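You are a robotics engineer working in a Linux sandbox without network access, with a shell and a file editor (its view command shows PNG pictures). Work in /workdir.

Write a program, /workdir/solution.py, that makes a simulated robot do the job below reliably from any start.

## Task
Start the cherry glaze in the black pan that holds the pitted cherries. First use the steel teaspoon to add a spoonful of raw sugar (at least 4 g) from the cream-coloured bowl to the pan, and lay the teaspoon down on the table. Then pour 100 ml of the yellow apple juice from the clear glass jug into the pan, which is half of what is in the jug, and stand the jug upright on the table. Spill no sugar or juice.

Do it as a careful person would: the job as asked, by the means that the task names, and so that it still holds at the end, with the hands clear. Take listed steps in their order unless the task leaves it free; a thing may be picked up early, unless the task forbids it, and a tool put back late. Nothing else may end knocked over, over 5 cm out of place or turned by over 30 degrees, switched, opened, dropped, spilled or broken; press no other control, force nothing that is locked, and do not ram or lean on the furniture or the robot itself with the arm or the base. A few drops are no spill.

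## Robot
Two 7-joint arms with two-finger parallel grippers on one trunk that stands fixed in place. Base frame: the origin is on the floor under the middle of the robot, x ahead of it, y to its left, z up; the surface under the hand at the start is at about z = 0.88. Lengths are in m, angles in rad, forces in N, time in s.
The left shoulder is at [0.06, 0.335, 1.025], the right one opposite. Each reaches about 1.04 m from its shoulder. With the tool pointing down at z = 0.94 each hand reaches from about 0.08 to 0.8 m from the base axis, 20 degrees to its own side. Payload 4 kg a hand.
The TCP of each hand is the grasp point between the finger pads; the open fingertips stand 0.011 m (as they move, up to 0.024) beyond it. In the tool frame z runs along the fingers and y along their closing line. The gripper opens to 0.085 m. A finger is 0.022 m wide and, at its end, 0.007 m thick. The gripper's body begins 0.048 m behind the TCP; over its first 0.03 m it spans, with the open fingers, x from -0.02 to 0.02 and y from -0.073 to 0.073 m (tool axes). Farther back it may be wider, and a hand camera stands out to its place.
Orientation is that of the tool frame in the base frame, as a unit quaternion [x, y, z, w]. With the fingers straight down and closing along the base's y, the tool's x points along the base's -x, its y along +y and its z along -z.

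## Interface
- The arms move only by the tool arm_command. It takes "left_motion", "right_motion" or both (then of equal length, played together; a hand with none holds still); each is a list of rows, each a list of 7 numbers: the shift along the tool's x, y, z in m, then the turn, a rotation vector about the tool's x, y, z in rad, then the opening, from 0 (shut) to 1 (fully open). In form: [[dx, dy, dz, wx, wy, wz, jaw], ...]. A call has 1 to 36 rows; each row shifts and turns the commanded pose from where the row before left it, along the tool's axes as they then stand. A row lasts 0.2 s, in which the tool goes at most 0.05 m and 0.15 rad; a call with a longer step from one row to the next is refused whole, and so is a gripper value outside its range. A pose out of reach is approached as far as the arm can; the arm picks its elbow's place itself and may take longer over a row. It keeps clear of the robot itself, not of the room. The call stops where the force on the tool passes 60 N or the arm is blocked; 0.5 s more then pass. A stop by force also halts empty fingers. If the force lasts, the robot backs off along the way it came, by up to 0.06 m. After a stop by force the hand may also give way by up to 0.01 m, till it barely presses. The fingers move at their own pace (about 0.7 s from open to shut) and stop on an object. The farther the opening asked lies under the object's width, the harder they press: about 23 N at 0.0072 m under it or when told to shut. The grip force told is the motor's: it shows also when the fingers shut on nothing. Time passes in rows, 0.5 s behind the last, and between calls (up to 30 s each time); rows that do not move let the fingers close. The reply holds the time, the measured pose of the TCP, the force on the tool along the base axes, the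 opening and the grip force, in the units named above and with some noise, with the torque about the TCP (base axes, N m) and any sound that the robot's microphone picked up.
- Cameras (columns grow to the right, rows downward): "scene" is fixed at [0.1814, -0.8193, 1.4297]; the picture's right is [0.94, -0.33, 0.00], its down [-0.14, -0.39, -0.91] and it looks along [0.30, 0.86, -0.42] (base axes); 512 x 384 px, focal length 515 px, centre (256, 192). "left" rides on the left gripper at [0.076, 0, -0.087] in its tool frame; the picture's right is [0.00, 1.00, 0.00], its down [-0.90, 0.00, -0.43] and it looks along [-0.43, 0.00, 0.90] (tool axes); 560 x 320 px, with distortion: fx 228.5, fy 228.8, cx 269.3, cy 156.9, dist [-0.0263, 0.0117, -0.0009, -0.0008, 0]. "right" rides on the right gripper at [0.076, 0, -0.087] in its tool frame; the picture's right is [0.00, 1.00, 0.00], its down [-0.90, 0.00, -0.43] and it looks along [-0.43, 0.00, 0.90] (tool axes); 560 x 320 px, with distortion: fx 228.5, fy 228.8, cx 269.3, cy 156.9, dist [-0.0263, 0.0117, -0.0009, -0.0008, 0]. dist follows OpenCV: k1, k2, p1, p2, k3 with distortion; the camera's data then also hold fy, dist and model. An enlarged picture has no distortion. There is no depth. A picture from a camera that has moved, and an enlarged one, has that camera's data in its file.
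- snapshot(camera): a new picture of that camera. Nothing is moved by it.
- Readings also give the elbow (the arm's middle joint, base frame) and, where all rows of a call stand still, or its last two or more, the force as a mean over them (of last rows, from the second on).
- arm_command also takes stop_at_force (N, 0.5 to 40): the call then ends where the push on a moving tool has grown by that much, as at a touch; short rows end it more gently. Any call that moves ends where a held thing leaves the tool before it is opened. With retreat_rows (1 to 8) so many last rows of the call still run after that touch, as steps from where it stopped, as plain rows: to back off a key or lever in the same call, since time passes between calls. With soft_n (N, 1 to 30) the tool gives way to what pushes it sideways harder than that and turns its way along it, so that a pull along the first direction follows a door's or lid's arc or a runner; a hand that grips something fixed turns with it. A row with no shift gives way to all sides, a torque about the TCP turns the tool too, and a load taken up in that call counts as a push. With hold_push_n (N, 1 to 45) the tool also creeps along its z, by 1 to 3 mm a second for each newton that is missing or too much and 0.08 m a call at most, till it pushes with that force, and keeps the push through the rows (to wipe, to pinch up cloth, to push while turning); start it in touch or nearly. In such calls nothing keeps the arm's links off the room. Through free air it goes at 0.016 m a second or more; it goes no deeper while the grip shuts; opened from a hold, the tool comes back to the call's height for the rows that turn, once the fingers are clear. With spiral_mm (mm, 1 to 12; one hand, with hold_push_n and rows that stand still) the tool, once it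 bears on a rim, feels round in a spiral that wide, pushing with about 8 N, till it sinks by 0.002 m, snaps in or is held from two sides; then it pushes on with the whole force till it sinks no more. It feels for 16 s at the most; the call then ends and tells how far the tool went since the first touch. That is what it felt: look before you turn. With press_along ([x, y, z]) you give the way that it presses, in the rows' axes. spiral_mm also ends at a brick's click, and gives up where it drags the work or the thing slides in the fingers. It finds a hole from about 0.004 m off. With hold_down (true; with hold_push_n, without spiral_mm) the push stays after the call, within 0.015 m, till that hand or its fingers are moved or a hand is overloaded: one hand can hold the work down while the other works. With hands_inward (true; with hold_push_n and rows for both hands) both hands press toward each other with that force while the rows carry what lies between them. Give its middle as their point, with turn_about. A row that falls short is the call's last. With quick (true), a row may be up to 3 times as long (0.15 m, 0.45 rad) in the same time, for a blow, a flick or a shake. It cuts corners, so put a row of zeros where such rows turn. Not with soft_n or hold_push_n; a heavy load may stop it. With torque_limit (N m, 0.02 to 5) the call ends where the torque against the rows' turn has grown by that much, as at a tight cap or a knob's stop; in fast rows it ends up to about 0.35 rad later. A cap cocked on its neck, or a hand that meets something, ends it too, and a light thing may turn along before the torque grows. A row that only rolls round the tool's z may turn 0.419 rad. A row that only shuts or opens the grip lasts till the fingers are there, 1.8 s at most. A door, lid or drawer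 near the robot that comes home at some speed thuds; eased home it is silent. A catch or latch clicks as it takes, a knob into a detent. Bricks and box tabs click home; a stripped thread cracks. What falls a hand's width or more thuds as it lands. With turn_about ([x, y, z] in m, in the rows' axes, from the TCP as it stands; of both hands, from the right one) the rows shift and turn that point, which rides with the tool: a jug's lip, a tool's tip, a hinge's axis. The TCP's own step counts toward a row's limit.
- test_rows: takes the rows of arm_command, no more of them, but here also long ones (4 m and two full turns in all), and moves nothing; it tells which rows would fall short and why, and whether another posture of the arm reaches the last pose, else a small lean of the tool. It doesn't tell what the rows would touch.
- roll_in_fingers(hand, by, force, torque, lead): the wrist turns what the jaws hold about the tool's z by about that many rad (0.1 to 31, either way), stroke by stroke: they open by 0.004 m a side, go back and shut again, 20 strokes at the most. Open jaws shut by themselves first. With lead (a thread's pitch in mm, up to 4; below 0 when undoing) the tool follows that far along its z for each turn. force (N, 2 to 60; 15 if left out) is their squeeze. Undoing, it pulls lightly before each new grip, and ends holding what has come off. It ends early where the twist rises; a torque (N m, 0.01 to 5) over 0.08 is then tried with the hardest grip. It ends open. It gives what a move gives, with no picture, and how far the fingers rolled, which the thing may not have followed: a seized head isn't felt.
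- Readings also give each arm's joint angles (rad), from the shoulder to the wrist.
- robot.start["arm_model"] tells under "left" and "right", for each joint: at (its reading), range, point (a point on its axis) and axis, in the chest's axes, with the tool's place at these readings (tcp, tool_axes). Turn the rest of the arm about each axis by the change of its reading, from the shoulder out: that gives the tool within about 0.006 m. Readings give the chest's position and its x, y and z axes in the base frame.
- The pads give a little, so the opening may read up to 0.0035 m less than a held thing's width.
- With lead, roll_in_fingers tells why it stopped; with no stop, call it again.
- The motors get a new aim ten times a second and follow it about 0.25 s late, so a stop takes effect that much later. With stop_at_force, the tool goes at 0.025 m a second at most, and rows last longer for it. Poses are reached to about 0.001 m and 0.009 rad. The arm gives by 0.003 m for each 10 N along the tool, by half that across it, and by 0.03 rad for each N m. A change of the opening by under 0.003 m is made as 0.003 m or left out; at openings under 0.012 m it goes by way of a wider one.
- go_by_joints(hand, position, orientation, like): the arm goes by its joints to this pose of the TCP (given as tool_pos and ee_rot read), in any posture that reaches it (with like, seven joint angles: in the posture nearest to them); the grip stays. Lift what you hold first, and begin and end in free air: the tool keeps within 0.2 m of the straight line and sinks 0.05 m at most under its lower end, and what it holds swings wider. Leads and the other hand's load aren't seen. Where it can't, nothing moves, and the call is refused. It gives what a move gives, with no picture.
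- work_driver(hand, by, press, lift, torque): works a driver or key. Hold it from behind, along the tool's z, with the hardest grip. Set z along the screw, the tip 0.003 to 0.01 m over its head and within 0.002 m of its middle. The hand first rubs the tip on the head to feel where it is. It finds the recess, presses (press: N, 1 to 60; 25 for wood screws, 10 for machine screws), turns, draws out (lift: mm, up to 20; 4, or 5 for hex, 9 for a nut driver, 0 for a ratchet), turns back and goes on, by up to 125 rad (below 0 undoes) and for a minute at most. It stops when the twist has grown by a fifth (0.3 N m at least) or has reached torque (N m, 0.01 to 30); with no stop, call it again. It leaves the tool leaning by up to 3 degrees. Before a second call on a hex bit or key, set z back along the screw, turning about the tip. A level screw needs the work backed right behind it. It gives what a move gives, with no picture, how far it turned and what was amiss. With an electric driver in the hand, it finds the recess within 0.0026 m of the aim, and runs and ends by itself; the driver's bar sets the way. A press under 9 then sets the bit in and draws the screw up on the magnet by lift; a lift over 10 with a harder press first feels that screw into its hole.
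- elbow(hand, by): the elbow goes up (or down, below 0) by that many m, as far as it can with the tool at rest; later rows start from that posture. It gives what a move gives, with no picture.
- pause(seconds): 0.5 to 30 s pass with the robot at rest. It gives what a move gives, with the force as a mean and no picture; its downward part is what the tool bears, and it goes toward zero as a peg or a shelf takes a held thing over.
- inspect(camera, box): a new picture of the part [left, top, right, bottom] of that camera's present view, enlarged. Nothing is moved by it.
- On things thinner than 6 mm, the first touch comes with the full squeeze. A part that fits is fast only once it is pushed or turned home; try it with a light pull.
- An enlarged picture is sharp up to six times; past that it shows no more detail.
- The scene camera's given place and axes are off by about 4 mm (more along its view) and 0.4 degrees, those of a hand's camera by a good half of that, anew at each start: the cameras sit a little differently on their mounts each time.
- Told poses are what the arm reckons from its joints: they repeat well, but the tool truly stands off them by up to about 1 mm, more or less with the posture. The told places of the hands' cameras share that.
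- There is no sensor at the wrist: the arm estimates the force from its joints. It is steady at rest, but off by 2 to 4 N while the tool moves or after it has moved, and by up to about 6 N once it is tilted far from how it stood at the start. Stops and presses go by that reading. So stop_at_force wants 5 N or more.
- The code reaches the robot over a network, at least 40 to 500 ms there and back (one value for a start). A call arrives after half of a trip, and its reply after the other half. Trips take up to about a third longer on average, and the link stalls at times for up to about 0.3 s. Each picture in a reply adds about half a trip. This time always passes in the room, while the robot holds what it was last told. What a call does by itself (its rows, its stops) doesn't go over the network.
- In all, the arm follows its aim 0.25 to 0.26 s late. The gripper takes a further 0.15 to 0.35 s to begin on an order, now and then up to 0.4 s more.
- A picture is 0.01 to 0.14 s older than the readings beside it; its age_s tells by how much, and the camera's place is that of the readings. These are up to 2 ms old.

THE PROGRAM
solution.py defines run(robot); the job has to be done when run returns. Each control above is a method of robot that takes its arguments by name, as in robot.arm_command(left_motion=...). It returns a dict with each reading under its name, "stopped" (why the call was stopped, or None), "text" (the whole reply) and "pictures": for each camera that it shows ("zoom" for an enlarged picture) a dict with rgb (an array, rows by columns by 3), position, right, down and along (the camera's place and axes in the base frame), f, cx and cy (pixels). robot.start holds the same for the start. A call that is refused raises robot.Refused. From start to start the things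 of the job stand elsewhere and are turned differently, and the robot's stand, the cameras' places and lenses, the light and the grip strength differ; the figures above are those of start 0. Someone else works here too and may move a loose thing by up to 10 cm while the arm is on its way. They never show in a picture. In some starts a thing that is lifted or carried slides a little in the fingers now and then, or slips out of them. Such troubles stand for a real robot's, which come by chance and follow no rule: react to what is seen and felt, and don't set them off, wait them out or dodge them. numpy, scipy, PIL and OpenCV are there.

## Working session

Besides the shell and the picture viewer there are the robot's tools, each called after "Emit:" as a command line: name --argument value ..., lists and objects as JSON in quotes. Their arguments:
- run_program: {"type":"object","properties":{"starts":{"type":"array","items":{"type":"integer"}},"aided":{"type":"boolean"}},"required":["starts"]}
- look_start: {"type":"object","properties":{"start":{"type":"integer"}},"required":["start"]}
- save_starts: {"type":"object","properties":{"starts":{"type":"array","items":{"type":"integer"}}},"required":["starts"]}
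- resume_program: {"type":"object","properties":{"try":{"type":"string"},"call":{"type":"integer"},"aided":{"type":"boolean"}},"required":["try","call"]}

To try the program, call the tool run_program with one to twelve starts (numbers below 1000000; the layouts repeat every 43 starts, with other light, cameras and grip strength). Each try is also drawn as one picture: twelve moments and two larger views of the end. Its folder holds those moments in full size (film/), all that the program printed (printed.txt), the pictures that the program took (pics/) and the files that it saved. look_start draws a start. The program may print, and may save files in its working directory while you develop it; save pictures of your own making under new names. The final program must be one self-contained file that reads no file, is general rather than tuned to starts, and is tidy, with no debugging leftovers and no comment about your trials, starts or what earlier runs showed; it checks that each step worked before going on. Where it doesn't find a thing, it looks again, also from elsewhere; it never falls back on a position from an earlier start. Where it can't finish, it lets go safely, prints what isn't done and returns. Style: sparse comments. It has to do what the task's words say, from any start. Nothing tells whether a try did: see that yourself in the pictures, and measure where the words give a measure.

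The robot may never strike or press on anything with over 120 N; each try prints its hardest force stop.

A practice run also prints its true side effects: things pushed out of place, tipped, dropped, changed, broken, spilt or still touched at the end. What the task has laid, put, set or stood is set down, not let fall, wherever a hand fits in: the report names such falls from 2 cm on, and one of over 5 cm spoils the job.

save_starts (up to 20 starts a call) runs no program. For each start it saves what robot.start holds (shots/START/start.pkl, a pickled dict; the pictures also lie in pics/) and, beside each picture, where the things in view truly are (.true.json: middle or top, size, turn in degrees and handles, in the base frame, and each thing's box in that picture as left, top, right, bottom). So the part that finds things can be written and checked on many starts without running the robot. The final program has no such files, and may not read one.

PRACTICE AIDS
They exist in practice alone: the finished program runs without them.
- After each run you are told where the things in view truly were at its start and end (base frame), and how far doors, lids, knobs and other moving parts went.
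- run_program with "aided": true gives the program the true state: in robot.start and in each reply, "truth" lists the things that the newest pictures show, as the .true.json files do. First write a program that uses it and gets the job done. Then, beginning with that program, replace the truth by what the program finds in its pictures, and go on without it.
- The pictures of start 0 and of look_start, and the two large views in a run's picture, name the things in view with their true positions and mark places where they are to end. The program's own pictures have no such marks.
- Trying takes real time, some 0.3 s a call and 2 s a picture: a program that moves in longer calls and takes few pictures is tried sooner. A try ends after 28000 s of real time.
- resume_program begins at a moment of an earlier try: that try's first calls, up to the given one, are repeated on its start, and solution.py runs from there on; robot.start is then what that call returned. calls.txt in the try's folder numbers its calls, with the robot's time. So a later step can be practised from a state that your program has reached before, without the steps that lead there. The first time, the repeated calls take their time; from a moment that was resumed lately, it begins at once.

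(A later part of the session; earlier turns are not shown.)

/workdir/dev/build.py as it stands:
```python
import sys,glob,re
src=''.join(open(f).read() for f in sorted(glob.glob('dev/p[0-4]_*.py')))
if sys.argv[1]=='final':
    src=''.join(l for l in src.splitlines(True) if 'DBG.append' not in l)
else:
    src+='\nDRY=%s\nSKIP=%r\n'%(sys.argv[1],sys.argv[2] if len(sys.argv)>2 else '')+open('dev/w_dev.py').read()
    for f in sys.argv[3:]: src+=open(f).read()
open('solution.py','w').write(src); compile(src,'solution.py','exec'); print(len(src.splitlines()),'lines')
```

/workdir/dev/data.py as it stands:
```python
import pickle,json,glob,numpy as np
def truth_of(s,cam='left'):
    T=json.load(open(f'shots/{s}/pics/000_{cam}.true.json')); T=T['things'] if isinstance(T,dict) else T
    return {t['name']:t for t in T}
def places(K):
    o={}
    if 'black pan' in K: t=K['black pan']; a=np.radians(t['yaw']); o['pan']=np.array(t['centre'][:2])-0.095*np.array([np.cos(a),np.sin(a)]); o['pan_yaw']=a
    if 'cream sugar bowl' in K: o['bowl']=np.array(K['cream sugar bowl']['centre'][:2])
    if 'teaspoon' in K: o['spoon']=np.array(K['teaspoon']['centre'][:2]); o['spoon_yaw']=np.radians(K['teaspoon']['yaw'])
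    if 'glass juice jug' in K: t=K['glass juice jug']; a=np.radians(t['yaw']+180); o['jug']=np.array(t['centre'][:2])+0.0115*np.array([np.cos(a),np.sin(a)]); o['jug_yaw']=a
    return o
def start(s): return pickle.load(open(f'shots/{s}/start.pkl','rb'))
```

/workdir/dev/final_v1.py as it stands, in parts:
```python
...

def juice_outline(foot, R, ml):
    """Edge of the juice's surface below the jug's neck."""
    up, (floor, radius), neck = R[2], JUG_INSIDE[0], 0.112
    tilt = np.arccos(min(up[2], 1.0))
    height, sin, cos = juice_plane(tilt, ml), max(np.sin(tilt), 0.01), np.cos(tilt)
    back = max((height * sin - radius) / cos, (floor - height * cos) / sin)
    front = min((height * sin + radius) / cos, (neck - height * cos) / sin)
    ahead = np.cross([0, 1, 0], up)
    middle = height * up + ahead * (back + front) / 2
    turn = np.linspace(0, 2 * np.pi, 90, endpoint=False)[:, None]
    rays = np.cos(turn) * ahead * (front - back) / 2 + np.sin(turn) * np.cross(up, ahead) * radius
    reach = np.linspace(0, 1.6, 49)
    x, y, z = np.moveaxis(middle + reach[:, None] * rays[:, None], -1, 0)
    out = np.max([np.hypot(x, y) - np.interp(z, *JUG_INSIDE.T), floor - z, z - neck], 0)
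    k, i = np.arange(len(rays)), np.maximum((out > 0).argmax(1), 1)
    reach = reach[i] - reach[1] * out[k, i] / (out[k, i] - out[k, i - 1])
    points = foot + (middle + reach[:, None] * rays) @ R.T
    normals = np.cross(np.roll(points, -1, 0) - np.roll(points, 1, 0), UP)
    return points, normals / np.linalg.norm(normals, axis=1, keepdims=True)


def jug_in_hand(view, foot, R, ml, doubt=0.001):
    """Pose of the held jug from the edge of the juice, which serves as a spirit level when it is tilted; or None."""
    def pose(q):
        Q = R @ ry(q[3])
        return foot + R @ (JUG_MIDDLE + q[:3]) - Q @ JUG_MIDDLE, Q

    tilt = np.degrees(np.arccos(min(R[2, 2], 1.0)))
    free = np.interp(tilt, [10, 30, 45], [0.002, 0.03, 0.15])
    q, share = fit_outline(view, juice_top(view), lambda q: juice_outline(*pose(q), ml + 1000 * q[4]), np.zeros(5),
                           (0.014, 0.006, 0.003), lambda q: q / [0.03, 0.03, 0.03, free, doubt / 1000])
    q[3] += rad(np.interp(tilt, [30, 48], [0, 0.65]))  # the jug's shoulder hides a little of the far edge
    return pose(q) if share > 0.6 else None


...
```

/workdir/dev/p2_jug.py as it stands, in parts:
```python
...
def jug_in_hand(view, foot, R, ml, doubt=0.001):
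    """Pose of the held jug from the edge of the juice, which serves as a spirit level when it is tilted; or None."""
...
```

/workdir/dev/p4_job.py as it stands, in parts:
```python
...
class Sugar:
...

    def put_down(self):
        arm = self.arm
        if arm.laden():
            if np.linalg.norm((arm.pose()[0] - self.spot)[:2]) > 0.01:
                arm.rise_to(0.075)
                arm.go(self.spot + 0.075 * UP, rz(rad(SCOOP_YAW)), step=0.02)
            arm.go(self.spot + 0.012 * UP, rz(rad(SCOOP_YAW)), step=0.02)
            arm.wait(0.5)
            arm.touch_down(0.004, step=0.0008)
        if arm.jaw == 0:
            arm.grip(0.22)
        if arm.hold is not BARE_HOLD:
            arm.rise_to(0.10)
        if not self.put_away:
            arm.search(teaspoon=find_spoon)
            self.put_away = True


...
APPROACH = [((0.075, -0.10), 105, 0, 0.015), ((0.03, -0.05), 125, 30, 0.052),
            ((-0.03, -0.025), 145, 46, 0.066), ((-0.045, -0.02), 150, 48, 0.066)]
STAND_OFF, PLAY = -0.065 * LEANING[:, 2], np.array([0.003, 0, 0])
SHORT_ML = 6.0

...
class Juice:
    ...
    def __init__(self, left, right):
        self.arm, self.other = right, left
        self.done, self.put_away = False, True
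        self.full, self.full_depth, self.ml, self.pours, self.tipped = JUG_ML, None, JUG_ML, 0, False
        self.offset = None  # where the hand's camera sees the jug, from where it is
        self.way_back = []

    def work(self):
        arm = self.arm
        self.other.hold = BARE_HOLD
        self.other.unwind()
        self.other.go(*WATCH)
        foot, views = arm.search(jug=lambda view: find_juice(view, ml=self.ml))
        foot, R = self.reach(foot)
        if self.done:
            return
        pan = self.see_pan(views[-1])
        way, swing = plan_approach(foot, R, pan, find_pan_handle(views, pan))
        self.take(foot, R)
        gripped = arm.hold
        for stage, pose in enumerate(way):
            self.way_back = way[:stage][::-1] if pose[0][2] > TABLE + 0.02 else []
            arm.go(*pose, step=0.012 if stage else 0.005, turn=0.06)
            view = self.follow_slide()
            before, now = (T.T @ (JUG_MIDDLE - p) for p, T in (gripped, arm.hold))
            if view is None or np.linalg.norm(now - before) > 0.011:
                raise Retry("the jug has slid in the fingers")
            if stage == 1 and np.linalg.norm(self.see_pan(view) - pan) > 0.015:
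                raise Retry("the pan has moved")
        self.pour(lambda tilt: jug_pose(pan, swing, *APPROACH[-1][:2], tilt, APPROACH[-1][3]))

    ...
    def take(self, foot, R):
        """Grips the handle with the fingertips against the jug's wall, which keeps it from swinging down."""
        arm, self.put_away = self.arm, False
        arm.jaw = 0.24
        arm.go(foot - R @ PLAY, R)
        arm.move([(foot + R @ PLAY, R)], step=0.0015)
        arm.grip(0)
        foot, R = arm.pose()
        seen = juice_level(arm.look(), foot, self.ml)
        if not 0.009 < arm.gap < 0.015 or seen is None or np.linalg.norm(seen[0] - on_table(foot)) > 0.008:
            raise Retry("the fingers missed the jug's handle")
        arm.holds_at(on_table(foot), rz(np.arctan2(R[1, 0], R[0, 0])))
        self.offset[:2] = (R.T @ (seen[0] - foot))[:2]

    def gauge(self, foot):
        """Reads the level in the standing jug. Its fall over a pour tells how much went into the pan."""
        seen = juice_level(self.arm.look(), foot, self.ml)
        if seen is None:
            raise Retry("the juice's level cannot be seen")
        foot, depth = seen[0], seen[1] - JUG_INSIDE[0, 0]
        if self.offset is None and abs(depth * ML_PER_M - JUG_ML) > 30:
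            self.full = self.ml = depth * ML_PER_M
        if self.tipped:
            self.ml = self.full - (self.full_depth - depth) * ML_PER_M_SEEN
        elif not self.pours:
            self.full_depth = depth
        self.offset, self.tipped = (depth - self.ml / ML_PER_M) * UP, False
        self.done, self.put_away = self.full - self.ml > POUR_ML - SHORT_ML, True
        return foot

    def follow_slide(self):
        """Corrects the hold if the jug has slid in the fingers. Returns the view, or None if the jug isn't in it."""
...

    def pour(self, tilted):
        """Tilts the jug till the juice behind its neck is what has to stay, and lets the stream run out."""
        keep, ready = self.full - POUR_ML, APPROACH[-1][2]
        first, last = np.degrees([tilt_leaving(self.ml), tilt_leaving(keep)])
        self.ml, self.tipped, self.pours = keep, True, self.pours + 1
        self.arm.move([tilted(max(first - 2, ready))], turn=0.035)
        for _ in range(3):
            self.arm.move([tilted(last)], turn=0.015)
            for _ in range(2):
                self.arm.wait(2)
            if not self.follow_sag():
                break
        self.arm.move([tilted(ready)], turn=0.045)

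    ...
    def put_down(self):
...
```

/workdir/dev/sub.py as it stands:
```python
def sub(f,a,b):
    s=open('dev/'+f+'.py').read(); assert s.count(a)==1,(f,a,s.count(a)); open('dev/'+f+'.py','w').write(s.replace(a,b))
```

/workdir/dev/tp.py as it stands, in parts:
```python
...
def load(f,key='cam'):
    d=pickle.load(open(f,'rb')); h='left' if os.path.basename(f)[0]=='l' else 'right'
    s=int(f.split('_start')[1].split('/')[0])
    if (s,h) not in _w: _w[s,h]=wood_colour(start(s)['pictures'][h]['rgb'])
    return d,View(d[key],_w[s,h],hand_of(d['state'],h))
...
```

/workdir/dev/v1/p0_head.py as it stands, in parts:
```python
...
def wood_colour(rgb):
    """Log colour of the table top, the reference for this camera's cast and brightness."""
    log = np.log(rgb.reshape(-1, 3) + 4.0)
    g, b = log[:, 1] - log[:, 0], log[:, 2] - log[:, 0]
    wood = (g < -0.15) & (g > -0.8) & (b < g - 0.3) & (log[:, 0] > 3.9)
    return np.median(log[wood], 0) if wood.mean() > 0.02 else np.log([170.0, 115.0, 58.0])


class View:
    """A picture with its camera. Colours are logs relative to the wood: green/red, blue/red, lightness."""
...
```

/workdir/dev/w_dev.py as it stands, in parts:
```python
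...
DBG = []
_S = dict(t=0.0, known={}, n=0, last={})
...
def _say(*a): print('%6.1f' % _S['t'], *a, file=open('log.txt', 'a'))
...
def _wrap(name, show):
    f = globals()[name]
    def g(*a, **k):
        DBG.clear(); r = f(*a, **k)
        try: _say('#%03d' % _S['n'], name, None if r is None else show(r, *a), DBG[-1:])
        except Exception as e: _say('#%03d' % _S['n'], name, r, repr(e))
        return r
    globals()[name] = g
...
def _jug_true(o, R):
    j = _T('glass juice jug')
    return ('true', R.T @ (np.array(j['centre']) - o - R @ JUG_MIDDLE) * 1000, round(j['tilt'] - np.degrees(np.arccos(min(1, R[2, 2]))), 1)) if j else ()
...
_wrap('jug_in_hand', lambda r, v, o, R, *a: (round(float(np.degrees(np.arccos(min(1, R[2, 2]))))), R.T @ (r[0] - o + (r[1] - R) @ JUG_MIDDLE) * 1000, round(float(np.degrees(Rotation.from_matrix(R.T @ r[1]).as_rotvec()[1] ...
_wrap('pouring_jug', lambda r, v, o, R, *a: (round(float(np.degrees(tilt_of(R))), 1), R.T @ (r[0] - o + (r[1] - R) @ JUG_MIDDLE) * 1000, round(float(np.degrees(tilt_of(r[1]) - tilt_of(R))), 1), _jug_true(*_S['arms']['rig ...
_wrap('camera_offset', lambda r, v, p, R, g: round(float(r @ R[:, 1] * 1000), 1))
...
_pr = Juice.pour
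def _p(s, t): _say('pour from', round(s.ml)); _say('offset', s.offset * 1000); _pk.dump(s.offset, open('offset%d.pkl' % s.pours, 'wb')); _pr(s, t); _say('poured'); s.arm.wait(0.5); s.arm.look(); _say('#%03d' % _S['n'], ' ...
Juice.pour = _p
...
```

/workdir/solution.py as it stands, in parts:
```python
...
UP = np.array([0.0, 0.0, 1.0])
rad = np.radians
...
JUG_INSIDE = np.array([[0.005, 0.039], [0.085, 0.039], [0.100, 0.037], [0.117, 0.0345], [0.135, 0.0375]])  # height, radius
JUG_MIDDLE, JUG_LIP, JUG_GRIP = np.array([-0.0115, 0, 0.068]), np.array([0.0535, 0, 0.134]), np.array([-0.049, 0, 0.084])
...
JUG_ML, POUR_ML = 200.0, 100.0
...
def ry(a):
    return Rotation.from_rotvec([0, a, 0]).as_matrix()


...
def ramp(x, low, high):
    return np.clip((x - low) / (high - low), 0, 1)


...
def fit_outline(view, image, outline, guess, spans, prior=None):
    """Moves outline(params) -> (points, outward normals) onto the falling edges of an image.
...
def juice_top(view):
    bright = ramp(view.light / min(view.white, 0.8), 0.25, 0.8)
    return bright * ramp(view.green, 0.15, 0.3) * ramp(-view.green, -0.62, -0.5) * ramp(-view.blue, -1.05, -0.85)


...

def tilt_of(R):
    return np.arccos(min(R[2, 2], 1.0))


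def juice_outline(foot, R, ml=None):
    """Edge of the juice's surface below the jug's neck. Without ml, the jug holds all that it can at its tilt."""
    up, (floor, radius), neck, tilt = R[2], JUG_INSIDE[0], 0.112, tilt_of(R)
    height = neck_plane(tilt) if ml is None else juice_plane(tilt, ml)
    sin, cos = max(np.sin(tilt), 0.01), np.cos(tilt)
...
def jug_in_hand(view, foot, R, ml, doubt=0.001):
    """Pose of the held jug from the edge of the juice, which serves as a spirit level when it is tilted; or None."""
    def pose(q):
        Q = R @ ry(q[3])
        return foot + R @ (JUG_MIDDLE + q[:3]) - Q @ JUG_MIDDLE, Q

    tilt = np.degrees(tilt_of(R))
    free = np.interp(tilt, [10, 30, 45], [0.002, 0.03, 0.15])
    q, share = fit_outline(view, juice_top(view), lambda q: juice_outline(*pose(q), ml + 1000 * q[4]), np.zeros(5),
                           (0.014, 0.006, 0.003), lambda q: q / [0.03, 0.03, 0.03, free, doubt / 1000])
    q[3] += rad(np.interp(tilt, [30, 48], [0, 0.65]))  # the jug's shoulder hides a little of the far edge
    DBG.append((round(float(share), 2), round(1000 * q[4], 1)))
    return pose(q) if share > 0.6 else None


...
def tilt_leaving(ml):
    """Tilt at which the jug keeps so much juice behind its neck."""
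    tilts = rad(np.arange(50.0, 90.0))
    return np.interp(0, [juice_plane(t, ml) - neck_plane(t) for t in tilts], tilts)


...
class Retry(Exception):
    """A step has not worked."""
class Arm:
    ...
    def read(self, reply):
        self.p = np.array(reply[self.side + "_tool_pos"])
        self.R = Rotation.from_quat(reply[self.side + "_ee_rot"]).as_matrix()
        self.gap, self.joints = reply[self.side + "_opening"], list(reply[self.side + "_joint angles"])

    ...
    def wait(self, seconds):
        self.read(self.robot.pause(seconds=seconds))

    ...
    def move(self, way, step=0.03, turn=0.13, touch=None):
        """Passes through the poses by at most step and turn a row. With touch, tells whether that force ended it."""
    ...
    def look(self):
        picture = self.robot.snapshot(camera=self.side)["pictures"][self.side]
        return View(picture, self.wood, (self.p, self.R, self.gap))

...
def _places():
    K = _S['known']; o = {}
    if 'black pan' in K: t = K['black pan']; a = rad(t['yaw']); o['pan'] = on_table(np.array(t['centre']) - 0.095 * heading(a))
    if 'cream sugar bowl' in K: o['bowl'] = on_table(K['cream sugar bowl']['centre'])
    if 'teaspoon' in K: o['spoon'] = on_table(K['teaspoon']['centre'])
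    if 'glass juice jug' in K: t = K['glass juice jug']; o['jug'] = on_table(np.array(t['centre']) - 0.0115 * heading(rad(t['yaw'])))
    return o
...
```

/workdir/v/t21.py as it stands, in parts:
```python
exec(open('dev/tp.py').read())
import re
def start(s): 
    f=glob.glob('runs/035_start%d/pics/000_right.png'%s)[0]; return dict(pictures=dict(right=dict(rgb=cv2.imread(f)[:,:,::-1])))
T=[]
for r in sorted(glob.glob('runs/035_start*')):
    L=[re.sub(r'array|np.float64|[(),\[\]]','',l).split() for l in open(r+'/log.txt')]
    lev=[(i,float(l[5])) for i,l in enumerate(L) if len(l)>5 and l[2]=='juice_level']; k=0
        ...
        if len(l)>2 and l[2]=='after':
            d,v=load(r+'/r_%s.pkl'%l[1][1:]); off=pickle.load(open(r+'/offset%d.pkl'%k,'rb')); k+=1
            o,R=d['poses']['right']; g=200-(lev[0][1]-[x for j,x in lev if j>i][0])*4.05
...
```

View /workdir/v/b.png

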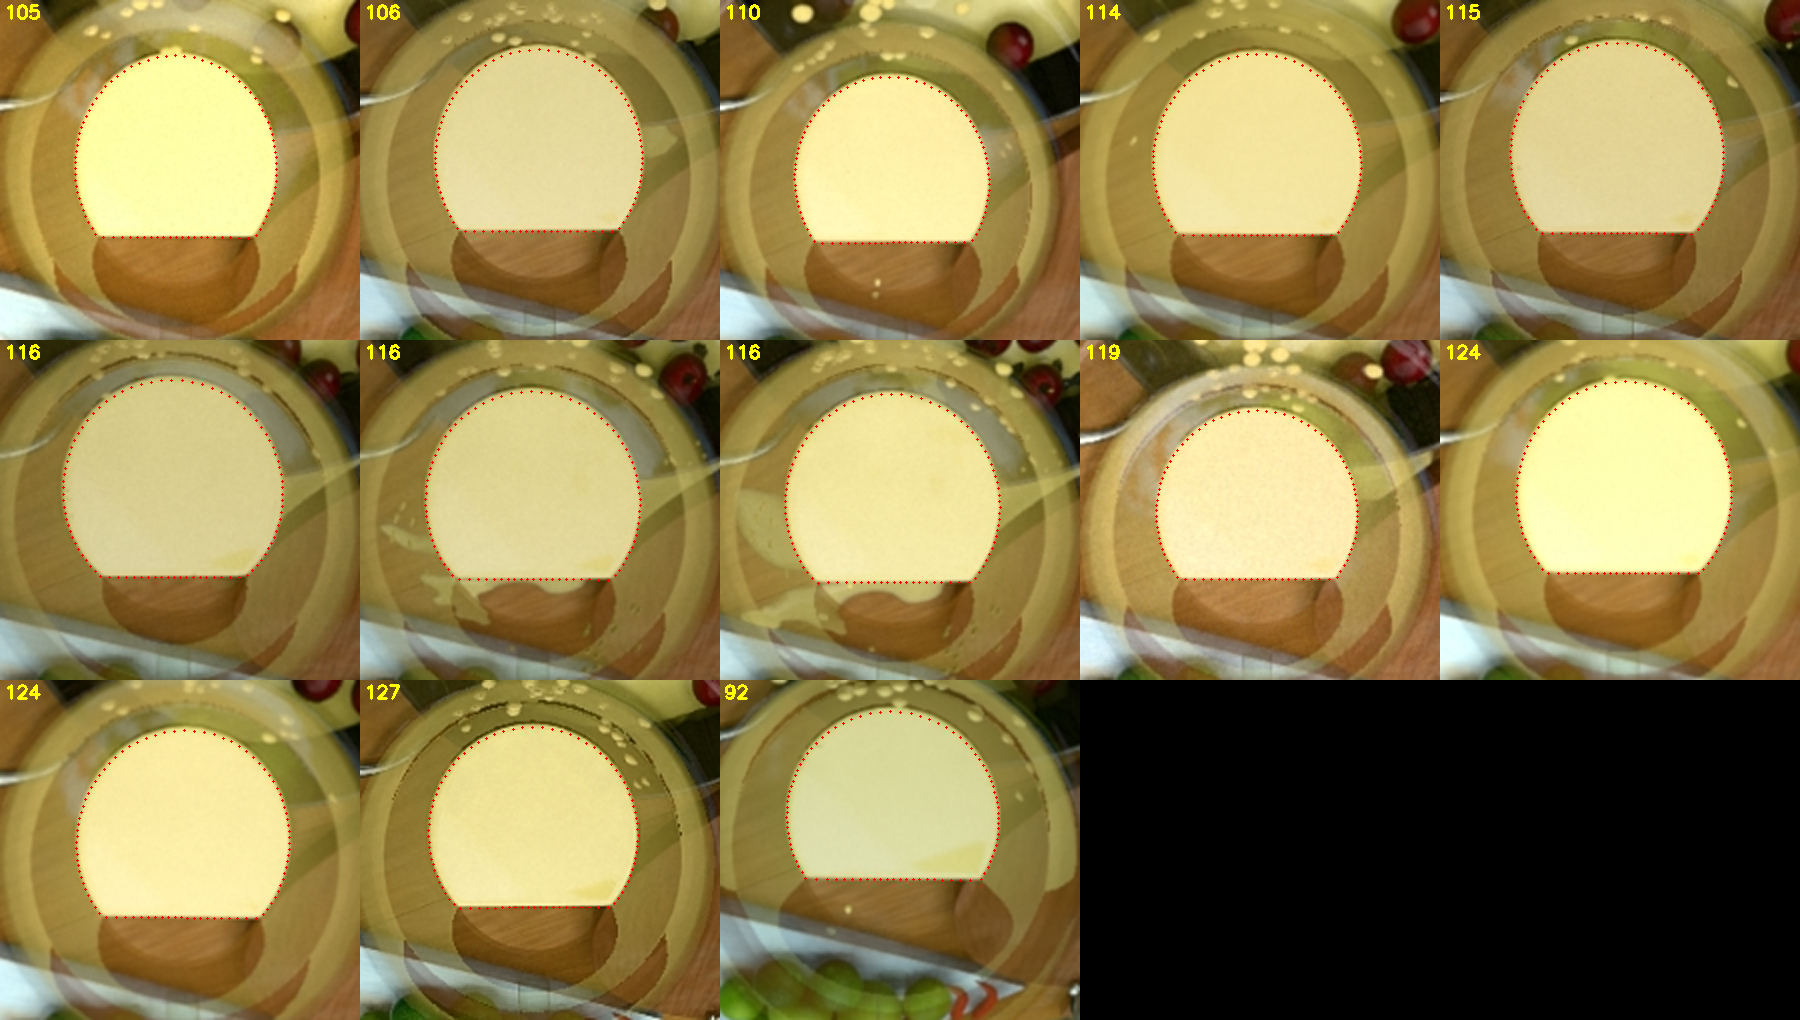

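```bash
cd /workdir && cp dev/v1/p*_*.py dev/ && python3 dev/build.py final && cmp solution.py dev/final_v1.py && echo restored && cat > v/t22.py <<'E'
exec(open('dev/tp.py').read())
import re
def start(s): 
    f=glob.glob('runs/035_start%d/pics/000_right.png'%s)[0]; return dict(pictures=dict(right=dict(rgb=cv2.imread(f)[:,:,::-1])))
def fit(view, foot, R, ml, doubt, spans):
    def pose(q):
        Q = R @ ry(q[3])
        return foot + R @ (JUG_MIDDLE + q[:3]) - Q @ JUG_MIDDLE, Q
    q, share = fit_outline(view, juice_top(view), lambda q: juice_outline(*pose(q), ml + 1000 * q[4]), np.zeros(5), spans, lambda q: q / [0.03, 0.03, 0.03, 0.15, doubt / 1000])
    return np.degrees(tilt_of(pose(q)[1])), ml+1000*q[4], share
tilt_of=lambda R: np.arccos(min(R[2,2],1))
C=[]
for r in sorted(glob.glob('runs/035_start*')):
    L=[re.sub(r'array|np.float64|[(),\[\]]','',l).split() for l in open(r+'/log.txt')]; k=0
    for i,l in enumerate(L):
        if len(l)>2 and l[2]=='after':
            d,v=load(r+'/r_%s.pkl'%l[1][1:]); off=pickle.load(open(r+'/offset%d.pkl'%k,'rb')); k+=1
            o,R=d['poses']['right']; C.append((v,o+R@off,R,d['known']['glass juice jug']['tilt']))
ref=[fit(v,o,R,100,15,(0.014,0.006,0.003)) for v,o,R,t in C]
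print('bias',np.array([a[0]-c[3] for a,c in zip(ref,C)]))
for spans in ((0.014,0.006,0.003),(0.025,0.014,0.006,0.003)):
  for sag,dz,dml in ((0,0,0),(3,0,24),(5,0,40),(5,0.008,40),(5,0.005,0),(7,0.005,50),(-4,0.005,-25)):
    E=[];t=time.process_time()
    for (v,o,R,tt),a in zip(C,ref):
        Q=R@ry(rad(sag)); p=o+R@JUG_GRIP-Q@JUG_GRIP+dz*UP
        b=fit(v,p,Q,a[1]-dml,15,spans); E.append(b[0]-a[0] if b[2]>0.6 else np.nan)
    print(len(spans),sag,dz,dml,np.array(E),'%.2f'%((time.process_time()-t)/len(C)))
E
python3 v/t22.py
```

```text
900 lines
restored
bias [ 0.1  0.   0.4  0.2  0.6  0.   0.7  0.4 -0.1 -0.2  0.4  0.5  0.3]
3 0 0 0 [-0.  -0.   0.  -0.  -0.  -0.  -0.  -0.   0.  -0.  -0.  -0.   0.1] 0.48
3 3 0 24 [0.1 0.1 0.2 0.1 0.  0.  0.  0.  0.1 0.  0.1 0.1 0.2] 0.48
3 5 0 40 [0.2 0.1 0.3 0.2 0.1 0.1 0.1 0.2 0.2 0.1 0.1 0.1 0.4] 0.52
3 5 0.008 40 [0.1 0.1 0.3 0.1 0.1 0.  0.1 0.1 0.2 0.  0.1 0.1 0.3] 0.50
3 5 0.005 0 [0.1 0.  0.1 0.  0.  0.  0.  0.  0.1 0.  0.  0.  0.1] 0.53
3 7 0.005 50 [0.2 0.1 0.4 0.2 0.1 0.  0.1 0.7 0.2 0.1 0.2 0.2 0.4] 0.53
3 -4 0.005 -25 [-0.1 -0.1 -0.2 -0.1 -0.1 -0.  -0.1 -0.  -0.1 -0.1 -0.1  0.  -0.1] 0.48
4 0 0 0 [ 0.  -0.   0.  -0.  -0.  -0.  -0.  -0.   0.  -0.  -0.  -0.   0.1] 0.54
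4 3 0 24 [0.1 0.1 0.2 0.1 0.  0.  0.  0.  0.1 0.  0.1 0.1 0.2] 0.59
4 5 0 40 [0.1 0.1 0.3 0.1 0.1 0.1 0.1 0.1 0.2 0.  0.1 0.1 0.3] 0.74
4 5 0.008 40 [0.1 0.1 0.3 0.1 0.1 0.  0.1 0.1 0.2 0.  0.1 0.1 0.3] 0.68
4 5 0.005 0 [0.  0.  0.1 0.  0.  0.  0.  0.  0.1 0.  0.  0.  0.1] 0.62
4 7 0.005 50 [0.2 0.2 0.4 0.2 0.1 0.1 0.1 0.7 0.2 0.1 0.2 0.2 0.4] 0.43
4 -4 0.005 -25 [-0.1 -0.1 -0.1 -0.1 -0.1 -0.  -0.1 -0.2 -0.1 -0.1 -0.1 -0.1 -0.1] 0.46
```

```bash
cd /workdir && cat > v/t23.py <<'E'
import json
exec(open('dev/tp.py').read())
def pic(f):
    c={k:(np.array(v) if isinstance(v,list) else v) for k,v in json.load(open(f[:-4]+'.json')).items()}; c['rgb']=cv2.imread(f)[:,:,::-1].copy(); return c
LEANING=ry(rad(-10))@np.diag([1.,-1,-1]); HOLD=(JUG_GRIP-0.024*LEANING[:,2],LEANING)
A=np.array([[0,1,0],[-0.903,0,-0.43],[-0.43,0,0.903]])
for r in sys.argv[1:]:
    r='runs/'+r; wood=wood_colour(pic(r+'/pics/000_right.png')['rgb']); out=[]; seen48=False
    for f in sorted(glob.glob(r+'/pics/*_right.png'))[1:]:
        c=pic(f); T=np.array([c['right'],c['down'],c['along']]).T@A; p=c['position']-T@[0.076,0,-0.087]
        R=T@HOLD[1].T; o=p-R@HOLD[0]; t=np.degrees(np.arccos(min(1,R[2,2])))
        if not 22<t<60 or o[2]>1.0: continue
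        after=seen48 and t<40; seen48=t>44
        DBG.clear(); s=jug_in_hand(View(c,wood),o,R,130 if after else 200,doubt=15 if after else 0.001)
        out.append('%s%d %s'%('AFTER ' if after else '',t,'None' if s is None else '%s %.1f'%((1000*R.T@(s[0]-o+(s[1]-R)@JUG_MIDDLE))[[0,2]].round(),np.degrees(Rotation.from_matrix(R.T@s[1]).as_rotvec()[1]))))
        if after: break
    print(r[5:],' | '.join(out))
E
python3 v/t23.py 033_start110 033_start114 033_start115 034_start116 034_start119 034_start124 034_start120 034_start125
```

```text
033_start110 29 [-0. -9.] 4.4 | 41 [ -1. -10.] 4.7 | 43 [-1. -9.] 4.7 | 25 [  2. -28.] 2.3 | 29 [  2. -23.] 0.3 | 45 [  2. -24.] 0.4 | 48 [  2. -25.] 1.9 | AFTER 29 [  3. -20.] 1.7
033_start114 30 [4. 2.] -0.2 | 46 [ 7. -1.] -1.4 | 49 [ 7. -1.] -1.6 | AFTER 31 [11. -4.] -5.2
033_start115 29 [5. 1.] 0.1 | 45 [5. 1.] 0.3 | 47 [5. 1.] -0.3 | AFTER 29 [9. 3.] -3.3
034_start116 30 [3. 4.] 0.0 | 46 [2. 5.] -0.1 | 47 [2. 4.] 0.0 | AFTER 30 [6. 2.] -3.0
034_start119 30 [ 1. -5.] 0.3 | 45 [ 1. -4.] 0.1 | 47 [ 3. -4.] -2.1 | AFTER 32 [ 7. -4.] -5.0
034_start124 29 [4. 4.] 0.7 | 45 [4. 4.] 0.3 | 48 [8. 2.] -2.4 | AFTER 32 [17. -9.] -6.0
034_start120 30 [ 4. -0.] -0.3 | 46 [3. 0.] -0.1 | 48 [3. 1.] -0.2 | AFTER 29 [  4. -10.] -0.5
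034_start125 29 [ 2. -2.] 0.0 | 46 [ 2. -1.] 0.3 | 48 [ 1. -0.] -0.1 | AFTER 30 [  3. -10.] -0.5
```

```bash
cd /workdir && python3 - <<'E'
exec(open('dev/sub.py').read())
sub('p2_jug','''def juice_outline(foot, R, ml):
    """Edge of the juice's surface below the jug's neck."""
    up, (floor, radius), neck = R[2], JUG_INSIDE[0], 0.112
    tilt = np.arccos(min(up[2], 1.0))
''','''def tilt_of(R):
    return np.arccos(min(R[2, 2], 1.0))


def juice_outline(foot, R, ml):
    """Edge of the juice's surface below the jug's neck."""
    up, tilt, (floor, radius), neck = R[2], tilt_of(R), JUG_INSIDE[0], 0.112
''')
sub('p2_jug','tilt = np.degrees(np.arccos(min(R[2, 2], 1.0)))','tilt = np.degrees(tilt_of(R))')
sub('p2_jug','''    q[3] += rad(np.interp(tilt, [30, 48], [0, 0.65]))  # the jug's shoulder hides a little of the far edge
''','''    q[3] += ramp(tilt, 30, 48) * rad(np.interp(ml + 1000 * q[4], [100, 200], [-0.25, 0.65]))  # the glass shifts the far edge
''')
sub('p4_job','SHORT_ML = 6.0','SHORT_ML = 9.0')
sub('p4_job','''        self.full, self.full_depth, self.ml, self.pours, self.tipped = JUG_ML, None, JUG_ML, 0, False
        self.offset = None  # where the hand's camera sees the jug, from where it is
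        self.way_back = []
''','''        self.full, self.full_depth, self.ml, self.begun, self.tipped = JUG_ML, None, JUG_ML, False, False
        self.offset = None  # where the hand's camera sees the jug, from where it is
        self.gripped, self.way_back = None, []
''')
sub('p4_job','''        gripped = arm.hold
''','')
sub('p4_job','''            view = self.follow_slide()
            before, now = (T.T @ (JUG_MIDDLE - p) for p, T in (gripped, arm.hold))
            if view is None or np.linalg.norm(now - before) > 0.011:
                raise Retry("the jug has slid in the fingers")
''','''            view = self.check_grip(0.011)
''')
sub('p4_job','''        self.offset[:2] = (R.T @ (seen[0] - foot))[:2]
''','''        self.gripped, self.offset[:2] = arm.hold, (R.T @ (seen[0] - foot))[:2]
''')
sub('p4_job','elif not self.pours:','elif not self.begun:')
s=open('dev/p4_job.py').read()
a=s.index('    def pour(self, tilted):'); b=s.index('    def put_down(self):',a)
s=s[:a]+'''    def check_grip(self, limit):
        view = self.follow_slide()
        before, now = (T.T @ (JUG_MIDDLE - p) for p, T in (self.gripped, self.arm.hold))
        if view is None or np.linalg.norm(now - before) > limit:
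            raise Retry("the jug has slid in the fingers")
        return view

    def pour(self, tilted):
        """Tilts the jug till the juice behind its neck is what has to stay, and again if it sagged in the fingers."""
        arm, keep, ready = self.arm, self.full - POUR_ML, APPROACH[-1][2]
        first, last = np.degrees([tilt_leaving(self.ml), tilt_leaving(keep)])
        self.ml, self.tipped, self.begun = keep, True, True
        for _ in range(3):
            arm.move([tilted(max(first - 2, ready))], turn=0.035)
            arm.move([tilted(last)], turn=0.015)
            for _ in range(2):
                arm.wait(2)
            arm.move([tilted(ready)], turn=0.045)
            held = arm.hold[1]
            self.check_grip(0.016)
            sag = np.degrees(tilt_of(arm.R @ held.T) - tilt_of(arm.pose()[1]))
            if sag < 0.8:
                return
            first = last - sag

'''+s[b:]
open('dev/p4_job.py','w').write(s)
s=open('dev/w_dev.py').read()
s=''.join(l for l in s.splitlines(True) if "_wrap('pouring_jug'" not in l)
s=s.replace("_say('offset', s.offset * 1000); _pk.dump(s.offset, open('offset%d.pkl' % s.pours, 'wb')); _pr(s, t); _say('poured'); s.arm.wait(0.5); s.arm.look(); _say('#%03d' % _S['n'], 'after', _jug_true(*s.arm.pose()))","_pr(s, t); _say('poured')")
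open('dev/w_dev.py','w').write(s)
E
python3 dev/build.py final && diff dev/final_v1.py solution.py; python3 -m pyflakes solution.py 2>/dev/null; awk 'length>140' solution.py; cp solution.py dev/final_v2.py
```

```text
912 lines
342a343,346
> def tilt_of(R):
>     return np.arccos(min(R[2, 2], 1.0))
> 
> 
345,346c349
<     up, (floor, radius), neck = R[2], JUG_INSIDE[0], 0.112
<     tilt = np.arccos(min(up[2], 1.0))
---
>     up, tilt, (floor, radius), neck = R[2], tilt_of(R), JUG_INSIDE[0], 0.112
370c373
<     tilt = np.degrees(np.arccos(min(R[2, 2], 1.0)))
---
>     tilt = np.degrees(tilt_of(R))
374c377
<     q[3] += rad(np.interp(tilt, [30, 48], [0, 0.65]))  # the jug's shoulder hides a little of the far edge
---
>     q[3] += ramp(tilt, 30, 48) * rad(np.interp(ml + 1000 * q[4], [100, 200], [-0.25, 0.65]))  # the glass shifts the far edge
701c704
< SHORT_ML = 6.0
---
> SHORT_ML = 9.0
728c731
<         self.full, self.full_depth, self.ml, self.pours, self.tipped = JUG_ML, None, JUG_ML, 0, False
---
>         self.full, self.full_depth, self.ml, self.begun, self.tipped = JUG_ML, None, JUG_ML, False, False
730c733
<         self.way_back = []
---
>         self.gripped, self.way_back = None, []
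744d746
<         gripped = arm.hold
748,751c750
<             view = self.follow_slide()
<             before, now = (T.T @ (JUG_MIDDLE - p) for p, T in (gripped, arm.hold))
<             if view is None or np.linalg.norm(now - before) > 0.011:
<                 raise Retry("the jug has slid in the fingers")
---
>             view = self.check_grip(0.011)
809c808
<         self.offset[:2] = (R.T @ (seen[0] - foot))[:2]
---
>         self.gripped, self.offset[:2] = arm.hold, (R.T @ (seen[0] - foot))[:2]
821c820
<         elif not self.pours:
---
>         elif not self.begun:
840a840,846
>     def check_grip(self, limit):
>         view = self.follow_slide()
>         before, now = (T.T @ (JUG_MIDDLE - p) for p, T in (self.gripped, self.arm.hold))
>         if view is None or np.linalg.norm(now - before) > limit:
>             raise Retry("the jug has slid in the fingers")
>         return view
> 
842,843c848,849
<         """Tilts the jug till the juice behind its neck is what has to stay, and lets the stream run out."""
<         keep, ready = self.full - POUR_ML, APPROACH[-1][2]
---
>         """Tilts the jug till the juice behind its neck is what has to stay, and again if it sagged in the fingers."""
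>         arm, keep, ready = self.arm, self.full - POUR_ML, APPROACH[-1][2]
845,851c851,863
<         last += max(0, self.pours - 1)  # short twice over: the jug gives in the fingers
<         self.ml, self.tipped, self.pours = keep, True, self.pours + 1
<         self.arm.move([tilted(max(first - 2, ready))], turn=0.035)
<         self.arm.move([tilted(last)], turn=0.015)
<         for _ in range(2):
<             self.arm.wait(2)
<         self.arm.move([tilted(ready)], turn=0.045)
---
>         self.ml, self.tipped, self.begun = keep, True, True
>         for _ in range(3):
>             arm.move([tilted(max(first - 2, ready))], turn=0.035)
>             arm.move([tilted(last)], turn=0.015)
>             for _ in range(2):
>                 arm.wait(2)
>             arm.move([tilted(ready)], turn=0.045)
>             held = arm.hold[1]
>             self.check_grip(0.016)
>             sag = np.degrees(tilt_of(arm.R @ held.T) - tilt_of(arm.pose()[1]))
>             if sag < 0.8:
>                 return
>             first = last - sag
```

Emit:
run_program --starts '[119,116,124,114,115,92]' --aided false

```text
start 119: the program ran to its end; ended at 175 s after 111 calls; force stops 0; side effects: none; picture: runs/036_start119/film.png
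truly, at the start (base frame, m): teaspoon middle [0.473, 0.289, 0.887], turned -159.0 degrees; cream sugar bowl middle [0.61, 0.25, 0.905], turned -90.0 degrees; black pan middle [0.53, -0.045, 0.933], turned -90.0 degrees; wooden table top [0.65, 0.1, 0.88], turned -90.0 degrees; glass juice jug middle [0.63, -0.213, 0.948], turned -90.0 degrees; pitted cherry middle [0.477, 0.071, 0.895], turned -2.0 degrees; pitted cherry middle [0.505, 0.072, 0.895], turned -78.0 degrees; pitted cherry middle [0.487, 0.093, 0.895], turned -30.0 degrees; pitted cherry middle [0.505, 0.114, 0.895], turned 32.0 degrees; pitted cherry middle [0.536, 0.069, 0.896], turned -159.0 degrees; pitted cherry middle [0.519, 0.098, 0.895], turned -103.0 degrees; pitted cherry middle [0.531, 0.121, 0.895], turned -51.0 degrees; pitted cherry middle [0.577, 0.053, 0.895], turned 81.0 degrees; pitted cherry middle [0.544, 0.096, 0.895], turned 180.0 degrees; pitted cherry middle [0.568, 0.074, 0.895], turned 127.0 degrees; pitted cherry middle [0.6, 0.046, 0.895], turned 153.0 degrees
truly, at the end (base frame, m): teaspoon middle [0.444, 0.38, 0.887], turned -106.0 degrees; cream sugar bowl middle [0.61, 0.249, 0.905], turned -90.0 degrees; black pan middle [0.53, -0.045, 0.933], turned -90.0 degrees; wooden table top [0.65, 0.1, 0.88], turned -90.0 degrees; glass juice jug middle [0.631, -0.212, 0.948], turned -91.0 degrees; lime middle [0.8, -0.295, 0.924], turned -87.0 degrees; lime middle [0.833, -0.242, 0.925], turned -92.0 degrees; lime middle [0.814, -0.371, 0.925], turned -90.0 degrees; green apple middle [0.861, -0.315, 0.935], turned -90.0 degrees; pitted cherry middle [0.553, -0.027, 0.897], turned 47.0 degrees; pitted cherry middle [0.593, -0.007, 0.895], turned 45.0 degrees; pitted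 cherry middle [0.532, -0.001, 0.895], turned -59.0 degrees; lime middle [0.914, -0.337, 0.961], turned -75.0 degrees; green apple middle [0.909, -0.248, 0.936], turned -90.0 degrees; red cherry middle [0.705, 0.393, 0.896], turned 160.0 degrees; red cherry middle [0.711, 0.367, 0.896], turned -149.0 degrees
Done, with 103 ml of juice poured

start 116: the program ran to its end; ended at 196 s after 113 calls; force stops 0; side effects: none; picture: runs/036_start116/film.png
truly, at the start (base frame, m): teaspoon middle [0.558, 0.302, 0.887], turned -137.0 degrees; cream sugar bowl middle [0.66, 0.15, 0.905], turned -90.0 degrees; black pan middle [0.58, -0.145, 0.933], turned -90.0 degrees; wooden table top [0.7, 0.0, 0.88], turned -90.0 degrees; glass juice jug middle [0.68, -0.313, 0.948], turned -90.0 degrees; pitted cherry middle [0.537, -0.007, 0.895], turned -30.0 degrees; pitted cherry middle [0.555, 0.014, 0.895], turned 32.0 degrees; pitted cherry middle [0.527, -0.029, 0.895], turned -2.0 degrees; pitted cherry middle [0.569, -0.002, 0.895], turned -103.0 degrees; pitted cherry middle [0.581, 0.021, 0.895], turned -51.0 degrees; pitted cherry middle [0.555, -0.028, 0.895], turned -78.0 degrees; pitted cherry middle [0.594, -0.004, 0.895], turned 180.0 degrees; pitted cherry middle [0.586, -0.031, 0.896], turned -159.0 degrees; pitted cherry middle [0.613, 0.013, 0.895], turned -143.0 degrees; pitted cherry middle [0.618, -0.026, 0.895], turned 127.0 degrees; pitted cherry middle [0.633, -0.002, 0.895], turned 102.0 degrees
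truly, at the end (base frame, m): teaspoon middle [0.559, 0.302, 0.887], turned -106.0 degrees; cream sugar bowl middle [0.66, 0.15, 0.905], turned -90.0 degrees; black pan middle [0.58, -0.145, 0.933], turned -90.0 degrees; wooden table top [0.7, 0.0, 0.88], turned -90.0 degrees; glass juice jug middle [0.677, -0.31, 0.948], turned -91.0 degrees; lime middle [0.85, -0.395, 0.924], turned -87.0 degrees; lime middle [0.883, -0.342, 0.925], turned -92.0 degrees; lime middle [0.864, -0.471, 0.925], turned -90.0 degrees; pitted cherry middle [0.61, -0.128, 0.895], turned -158.0 degrees; green apple middle [0.911, -0.415, 0.935], turned -90.0 degrees; pitted cherry middle [0.651, -0.092, 0.895], turned 54.0 degrees; pitted cherry middle [0.539, -0.097, 0.896], turned 129.0 degrees; green apple middle [0.959, -0.348, 0.936], turned -90.0 degrees; lime middle [0.964, -0.437, 0.961], turned -75.0 degrees; pitted cherry middle [0.643, -0.064, 0.896], turned 93.0 degrees; green apple middle [0.946, -0.492, 0.934], turned -90.0 degrees
Done, with 103 ml of juice poured

start 124: the program ran to its end; ended at 168 s after 93 calls; force stops 0; side effects: none; picture: runs/036_start124/film.png
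truly, at the start (base frame, m): teaspoon middle [0.422, 0.277, 0.887], turned -56.0 degrees; cream sugar bowl middle [0.61, 0.15, 0.905], turned -90.0 degrees; black pan middle [0.53, -0.145, 0.933], turned -90.0 degrees; wooden table top [0.65, 0.0, 0.88], turned -90.0 degrees; glass juice jug middle [0.63, -0.313, 0.948], turned -90.0 degrees; pitted cherry middle [0.505, 0.014, 0.895], turned 32.0 degrees; pitted cherry middle [0.531, 0.021, 0.895], turned -51.0 degrees; pitted cherry middle [0.477, -0.029, 0.895], turned -2.0 degrees; pitted cherry middle [0.487, -0.007, 0.895], turned -30.0 degrees; pitted cherry middle [0.505, -0.028, 0.895], turned -78.0 degrees; pitted cherry middle [0.519, -0.002, 0.895], turned -103.0 degrees; pitted cherry middle [0.536, -0.031, 0.896], turned -159.0 degrees; pitted cherry middle [0.563, 0.013, 0.895], turned -143.0 degrees; pitted cherry middle [0.544, -0.004, 0.895], turned 180.0 degrees; pitted cherry middle [0.577, -0.047, 0.895], turned 81.0 degrees; pitted cherry middle [0.583, -0.002, 0.895], turned 102.0 degrees
truly, at the end (base frame, m): teaspoon middle [0.447, 0.276, 0.887], turned -106.0 degrees; cream sugar bowl middle [0.609, 0.147, 0.905], turned -91.0 degrees; black pan middle [0.53, -0.145, 0.933], turned -90.0 degrees; wooden table top [0.65, 0.0, 0.88], turned -90.0 degrees; glass juice jug middle [0.632, -0.308, 0.948], turned -92.0 degrees; lime middle [0.8, -0.395, 0.924], turned -87.0 degrees; lime middle [0.833, -0.342, 0.925], turned -92.0 degrees; lime middle [0.814, -0.471, 0.925], turned -90.0 degrees; green apple middle [0.861, -0.415, 0.935], turned -90.0 degrees; pitted cherry middle [0.535, -0.132, 0.896], turned -21.0 degrees; pitted cherry middle [0.483, -0.113, 0.896], turned -49.0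 degrees; green apple middle [0.909, -0.348, 0.936], turned -90.0 degrees; pitted cherry middle [0.556, -0.08, 0.897], turned -118.0 degrees; lime middle [0.914, -0.437, 0.961], turned -75.0 degrees; pitted cherry middle [0.51, -0.087, 0.896], turned -95.0 degrees; steel stone dish middle [0.705, 0.44, 0.895], turned -90.0 degrees
Done, with 113 ml of juice poured

start 114: the program ran to its end; ended at 174 s after 94 calls; force stops 0; side effects: none; picture: runs/036_start114/film.png
truly, at the start (base frame, m): teaspoon middle [0.512, 0.358, 0.887], turned 64.0 degrees; cream sugar bowl middle [0.66, 0.2, 0.905], turned -90.0 degrees; black pan middle [0.58, -0.095, 0.933], turned -90.0 degrees; wooden table top [0.7, 0.05, 0.88], turned -90.0 degrees; glass juice jug middle [0.68, -0.263, 0.948], turned -90.0 degrees; pitted cherry middle [0.555, 0.064, 0.895], turned 32.0 degrees; pitted cherry middle [0.537, 0.043, 0.895], turned -30.0 degrees; pitted cherry middle [0.527, 0.021, 0.895], turned -2.0 degrees; pitted cherry middle [0.581, 0.071, 0.895], turned -51.0 degrees; pitted cherry middle [0.569, 0.048, 0.895], turned -103.0 degrees; pitted cherry middle [0.555, 0.022, 0.895], turned -78.0 degrees; pitted cherry middle [0.594, 0.046, 0.895], turned 180.0 degrees; pitted cherry middle [0.613, 0.063, 0.895], turned -143.0 degrees; pitted cherry middle [0.586, 0.019, 0.896], turned -159.0 degrees; pitted cherry middle [0.633, 0.048, 0.895], turned 102.0 degrees; pitted cherry middle [0.618, 0.024, 0.895], turned 127.0 degrees
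truly, at the end (base frame, m): teaspoon middle [0.51, 0.361, 0.887], turned -105.0 degrees; cream sugar bowl middle [0.66, 0.199, 0.905], turned -90.0 degrees; black pan middle [0.58, -0.095, 0.933], turned -90.0 degrees; wooden table top [0.7, 0.05, 0.88], turned -90.0 degrees; glass juice jug middle [0.678, -0.259, 0.948], turned -92.0 degrees; lime middle [0.85, -0.345, 0.924], turned -87.0 degrees; lime middle [0.883, -0.292, 0.925], turned -92.0 degrees; lime middle [0.864, -0.421, 0.925], turned -90.0 degrees; green apple middle [0.911, -0.365, 0.935], turned -90.0 degrees; pitted cherry middle [0.649, -0.053, 0.895], turned 38.0 degrees; green apple middle [0.959, -0.298, 0.936], turned -90.0 degrees; pitted cherry middle [0.594, -0.027, 0.896], turned 136.0 degrees; lime middle [0.964, -0.387, 0.961], turned -75.0 degrees; pitted cherry middle [0.644, -0.012, 0.895], turned 56.0 degrees; green apple middle [0.946, -0.442, 0.934], turned -90.0 degrees; pitted cherry middle [0.633, 0.009, 0.896], turned 143.0 degrees
Done, with 108 ml of juice poured

start 115: the program ran to its end; ended at 167 s after 101 calls; force stops 0; side effects: none; picture: runs/036_start115/film.png
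truly, at the start (base frame, m): teaspoon middle [0.432, 0.307, 0.887], turned -61.0 degrees; cream sugar bowl middle [0.56, 0.2, 0.905], turned -90.0 degrees; black pan middle [0.48, -0.095, 0.933], turned -90.0 degrees; wooden table top [0.6, 0.05, 0.88], turned -90.0 degrees; glass juice jug middle [0.58, -0.263, 0.948], turned -90.0 degrees; pitted cherry middle [0.427, 0.021, 0.895], turned -2.0 degrees; pitted cherry middle [0.455, 0.064, 0.895], turned 32.0 degrees; pitted cherry middle [0.437, 0.043, 0.895], turned -30.0 degrees; pitted cherry middle [0.455, 0.022, 0.895], turned -78.0 degrees; pitted cherry middle [0.481, 0.071, 0.895], turned -51.0 degrees; pitted cherry middle [0.469, 0.048, 0.895], turned -103.0 degrees; pitted cherry middle [0.486, 0.019, 0.896], turned -159.0 degrees; pitted cherry middle [0.494, 0.046, 0.895], turned 180.0 degrees; pitted cherry middle [0.527, 0.003, 0.895], turned 81.0 degrees; pitted cherry middle [0.513, 0.063, 0.895], turned -143.0 degrees; pitted cherry middle [0.518, 0.024, 0.895], turned 127.0 degrees
truly, at the end (base frame, m): teaspoon middle [0.43, 0.309, 0.887], turned -107.0 degrees; cream sugar bowl middle [0.558, 0.197, 0.905], turned -92.0 degrees; black pan middle [0.48, -0.095, 0.933], turned -90.0 degrees; wooden table top [0.6, 0.05, 0.88], turned -90.0 degrees; glass juice jug middle [0.578, -0.258, 0.948], turned -90.0 degrees; lime middle [0.75, -0.345, 0.924], turned -87.0 degrees; lime middle [0.783, -0.292, 0.925], turned -92.0 degrees; lime middle [0.764, -0.421, 0.925], turned -90.0 degrees; green apple middle [0.811, -0.365, 0.935], turned -90.0 degrees; pitted cherry middle [0.524, -0.069, 0.896], turned -28.0 degrees; red cherry middle [0.655, 0.343, 0.896], turned 160.0 degrees; red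 cherry middle [0.673, 0.363, 0.896], turned 110.0 degrees; cherry stone middle [0.644, 0.486, 0.887], turned -43.0 degrees; red cherry middle [0.661, 0.317, 0.896], turned -149.0 degrees; cherry stone middle [0.643, 0.498, 0.887], turned -90.0 degrees; steel stone dish middle [0.655, 0.49, 0.895], turned -90.0 degrees
Done, with 98 ml of juice poured

start 92: the program ran to its end; ended at 205 s after 118 calls; force stops 0; side effects: none; picture: runs/036_start92/film.png
truly, at the start (base frame, m): teaspoon middle [0.524, 0.325, 0.887], turned 158.0 degrees; cream sugar bowl middle [0.66, 0.15, 0.905], turned -90.0 degrees; black pan middle [0.58, -0.145, 0.933], turned -90.0 degrees; wooden table top [0.7, 0.0, 0.88], turned -90.0 degrees; glass juice jug middle [0.68, -0.313, 0.948], turned -90.0 degrees; pitted cherry middle [0.527, -0.029, 0.895], turned -2.0 degrees; pitted cherry middle [0.537, -0.007, 0.895], turned -30.0 degrees; pitted cherry middle [0.555, -0.028, 0.895], turned -78.0 degrees; pitted cherry middle [0.555, 0.014, 0.895], turned 32.0 degrees; pitted cherry middle [0.569, -0.002, 0.895], turned -103.0 degrees; pitted cherry middle [0.586, -0.031, 0.896], turned -159.0 degrees; pitted cherry middle [0.581, 0.021, 0.895], turned -51.0 degrees; pitted cherry middle [0.594, -0.004, 0.895], turned 180.0 degrees; pitted cherry middle [0.618, -0.026, 0.895], turned 127.0 degrees; pitted cherry middle [0.627, -0.047, 0.895], turned 81.0 degrees; pitted cherry middle [0.613, 0.013, 0.895], turned -143.0 degrees
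truly, at the end (base frame, m): teaspoon middle [0.499, 0.223, 0.887], turned -105.0 degrees; cream sugar bowl middle [0.659, 0.148, 0.905], turned -91.0 degrees; black pan middle [0.58, -0.145, 0.933], turned -90.0 degrees; wooden table top [0.7, 0.0, 0.88], turned -90.0 degrees; glass juice jug middle [0.678, -0.314, 0.948], turned -90.0 degrees; lime middle [0.85, -0.395, 0.924], turned -87.0 degrees; lime middle [0.883, -0.342, 0.925], turned -92.0 degrees; lime middle [0.864, -0.471, 0.925], turned -90.0 degrees; pitted cherry middle [0.604, -0.132, 0.895], turned 12.0 degrees; pitted cherry middle [0.58, -0.134, 0.895], turned -6.0 degrees; green apple middle [0.911, -0.415, 0.935], turned -90.0 degrees; pitted cherry middle [0.649, -0.1, 0.895], turned 175.0 degrees; pitted cherry middle [0.623, -0.081, 0.896], turned 72.0 degrees; green apple middle [0.959, -0.348, 0.936], turned -90.0 degrees; lime middle [0.964, -0.437, 0.961], turned -75.0 degrees; pitted cherry middle [0.517, -0.107, 0.895], turned -144.0 degrees
Done, with 104 ml of juice poured
```

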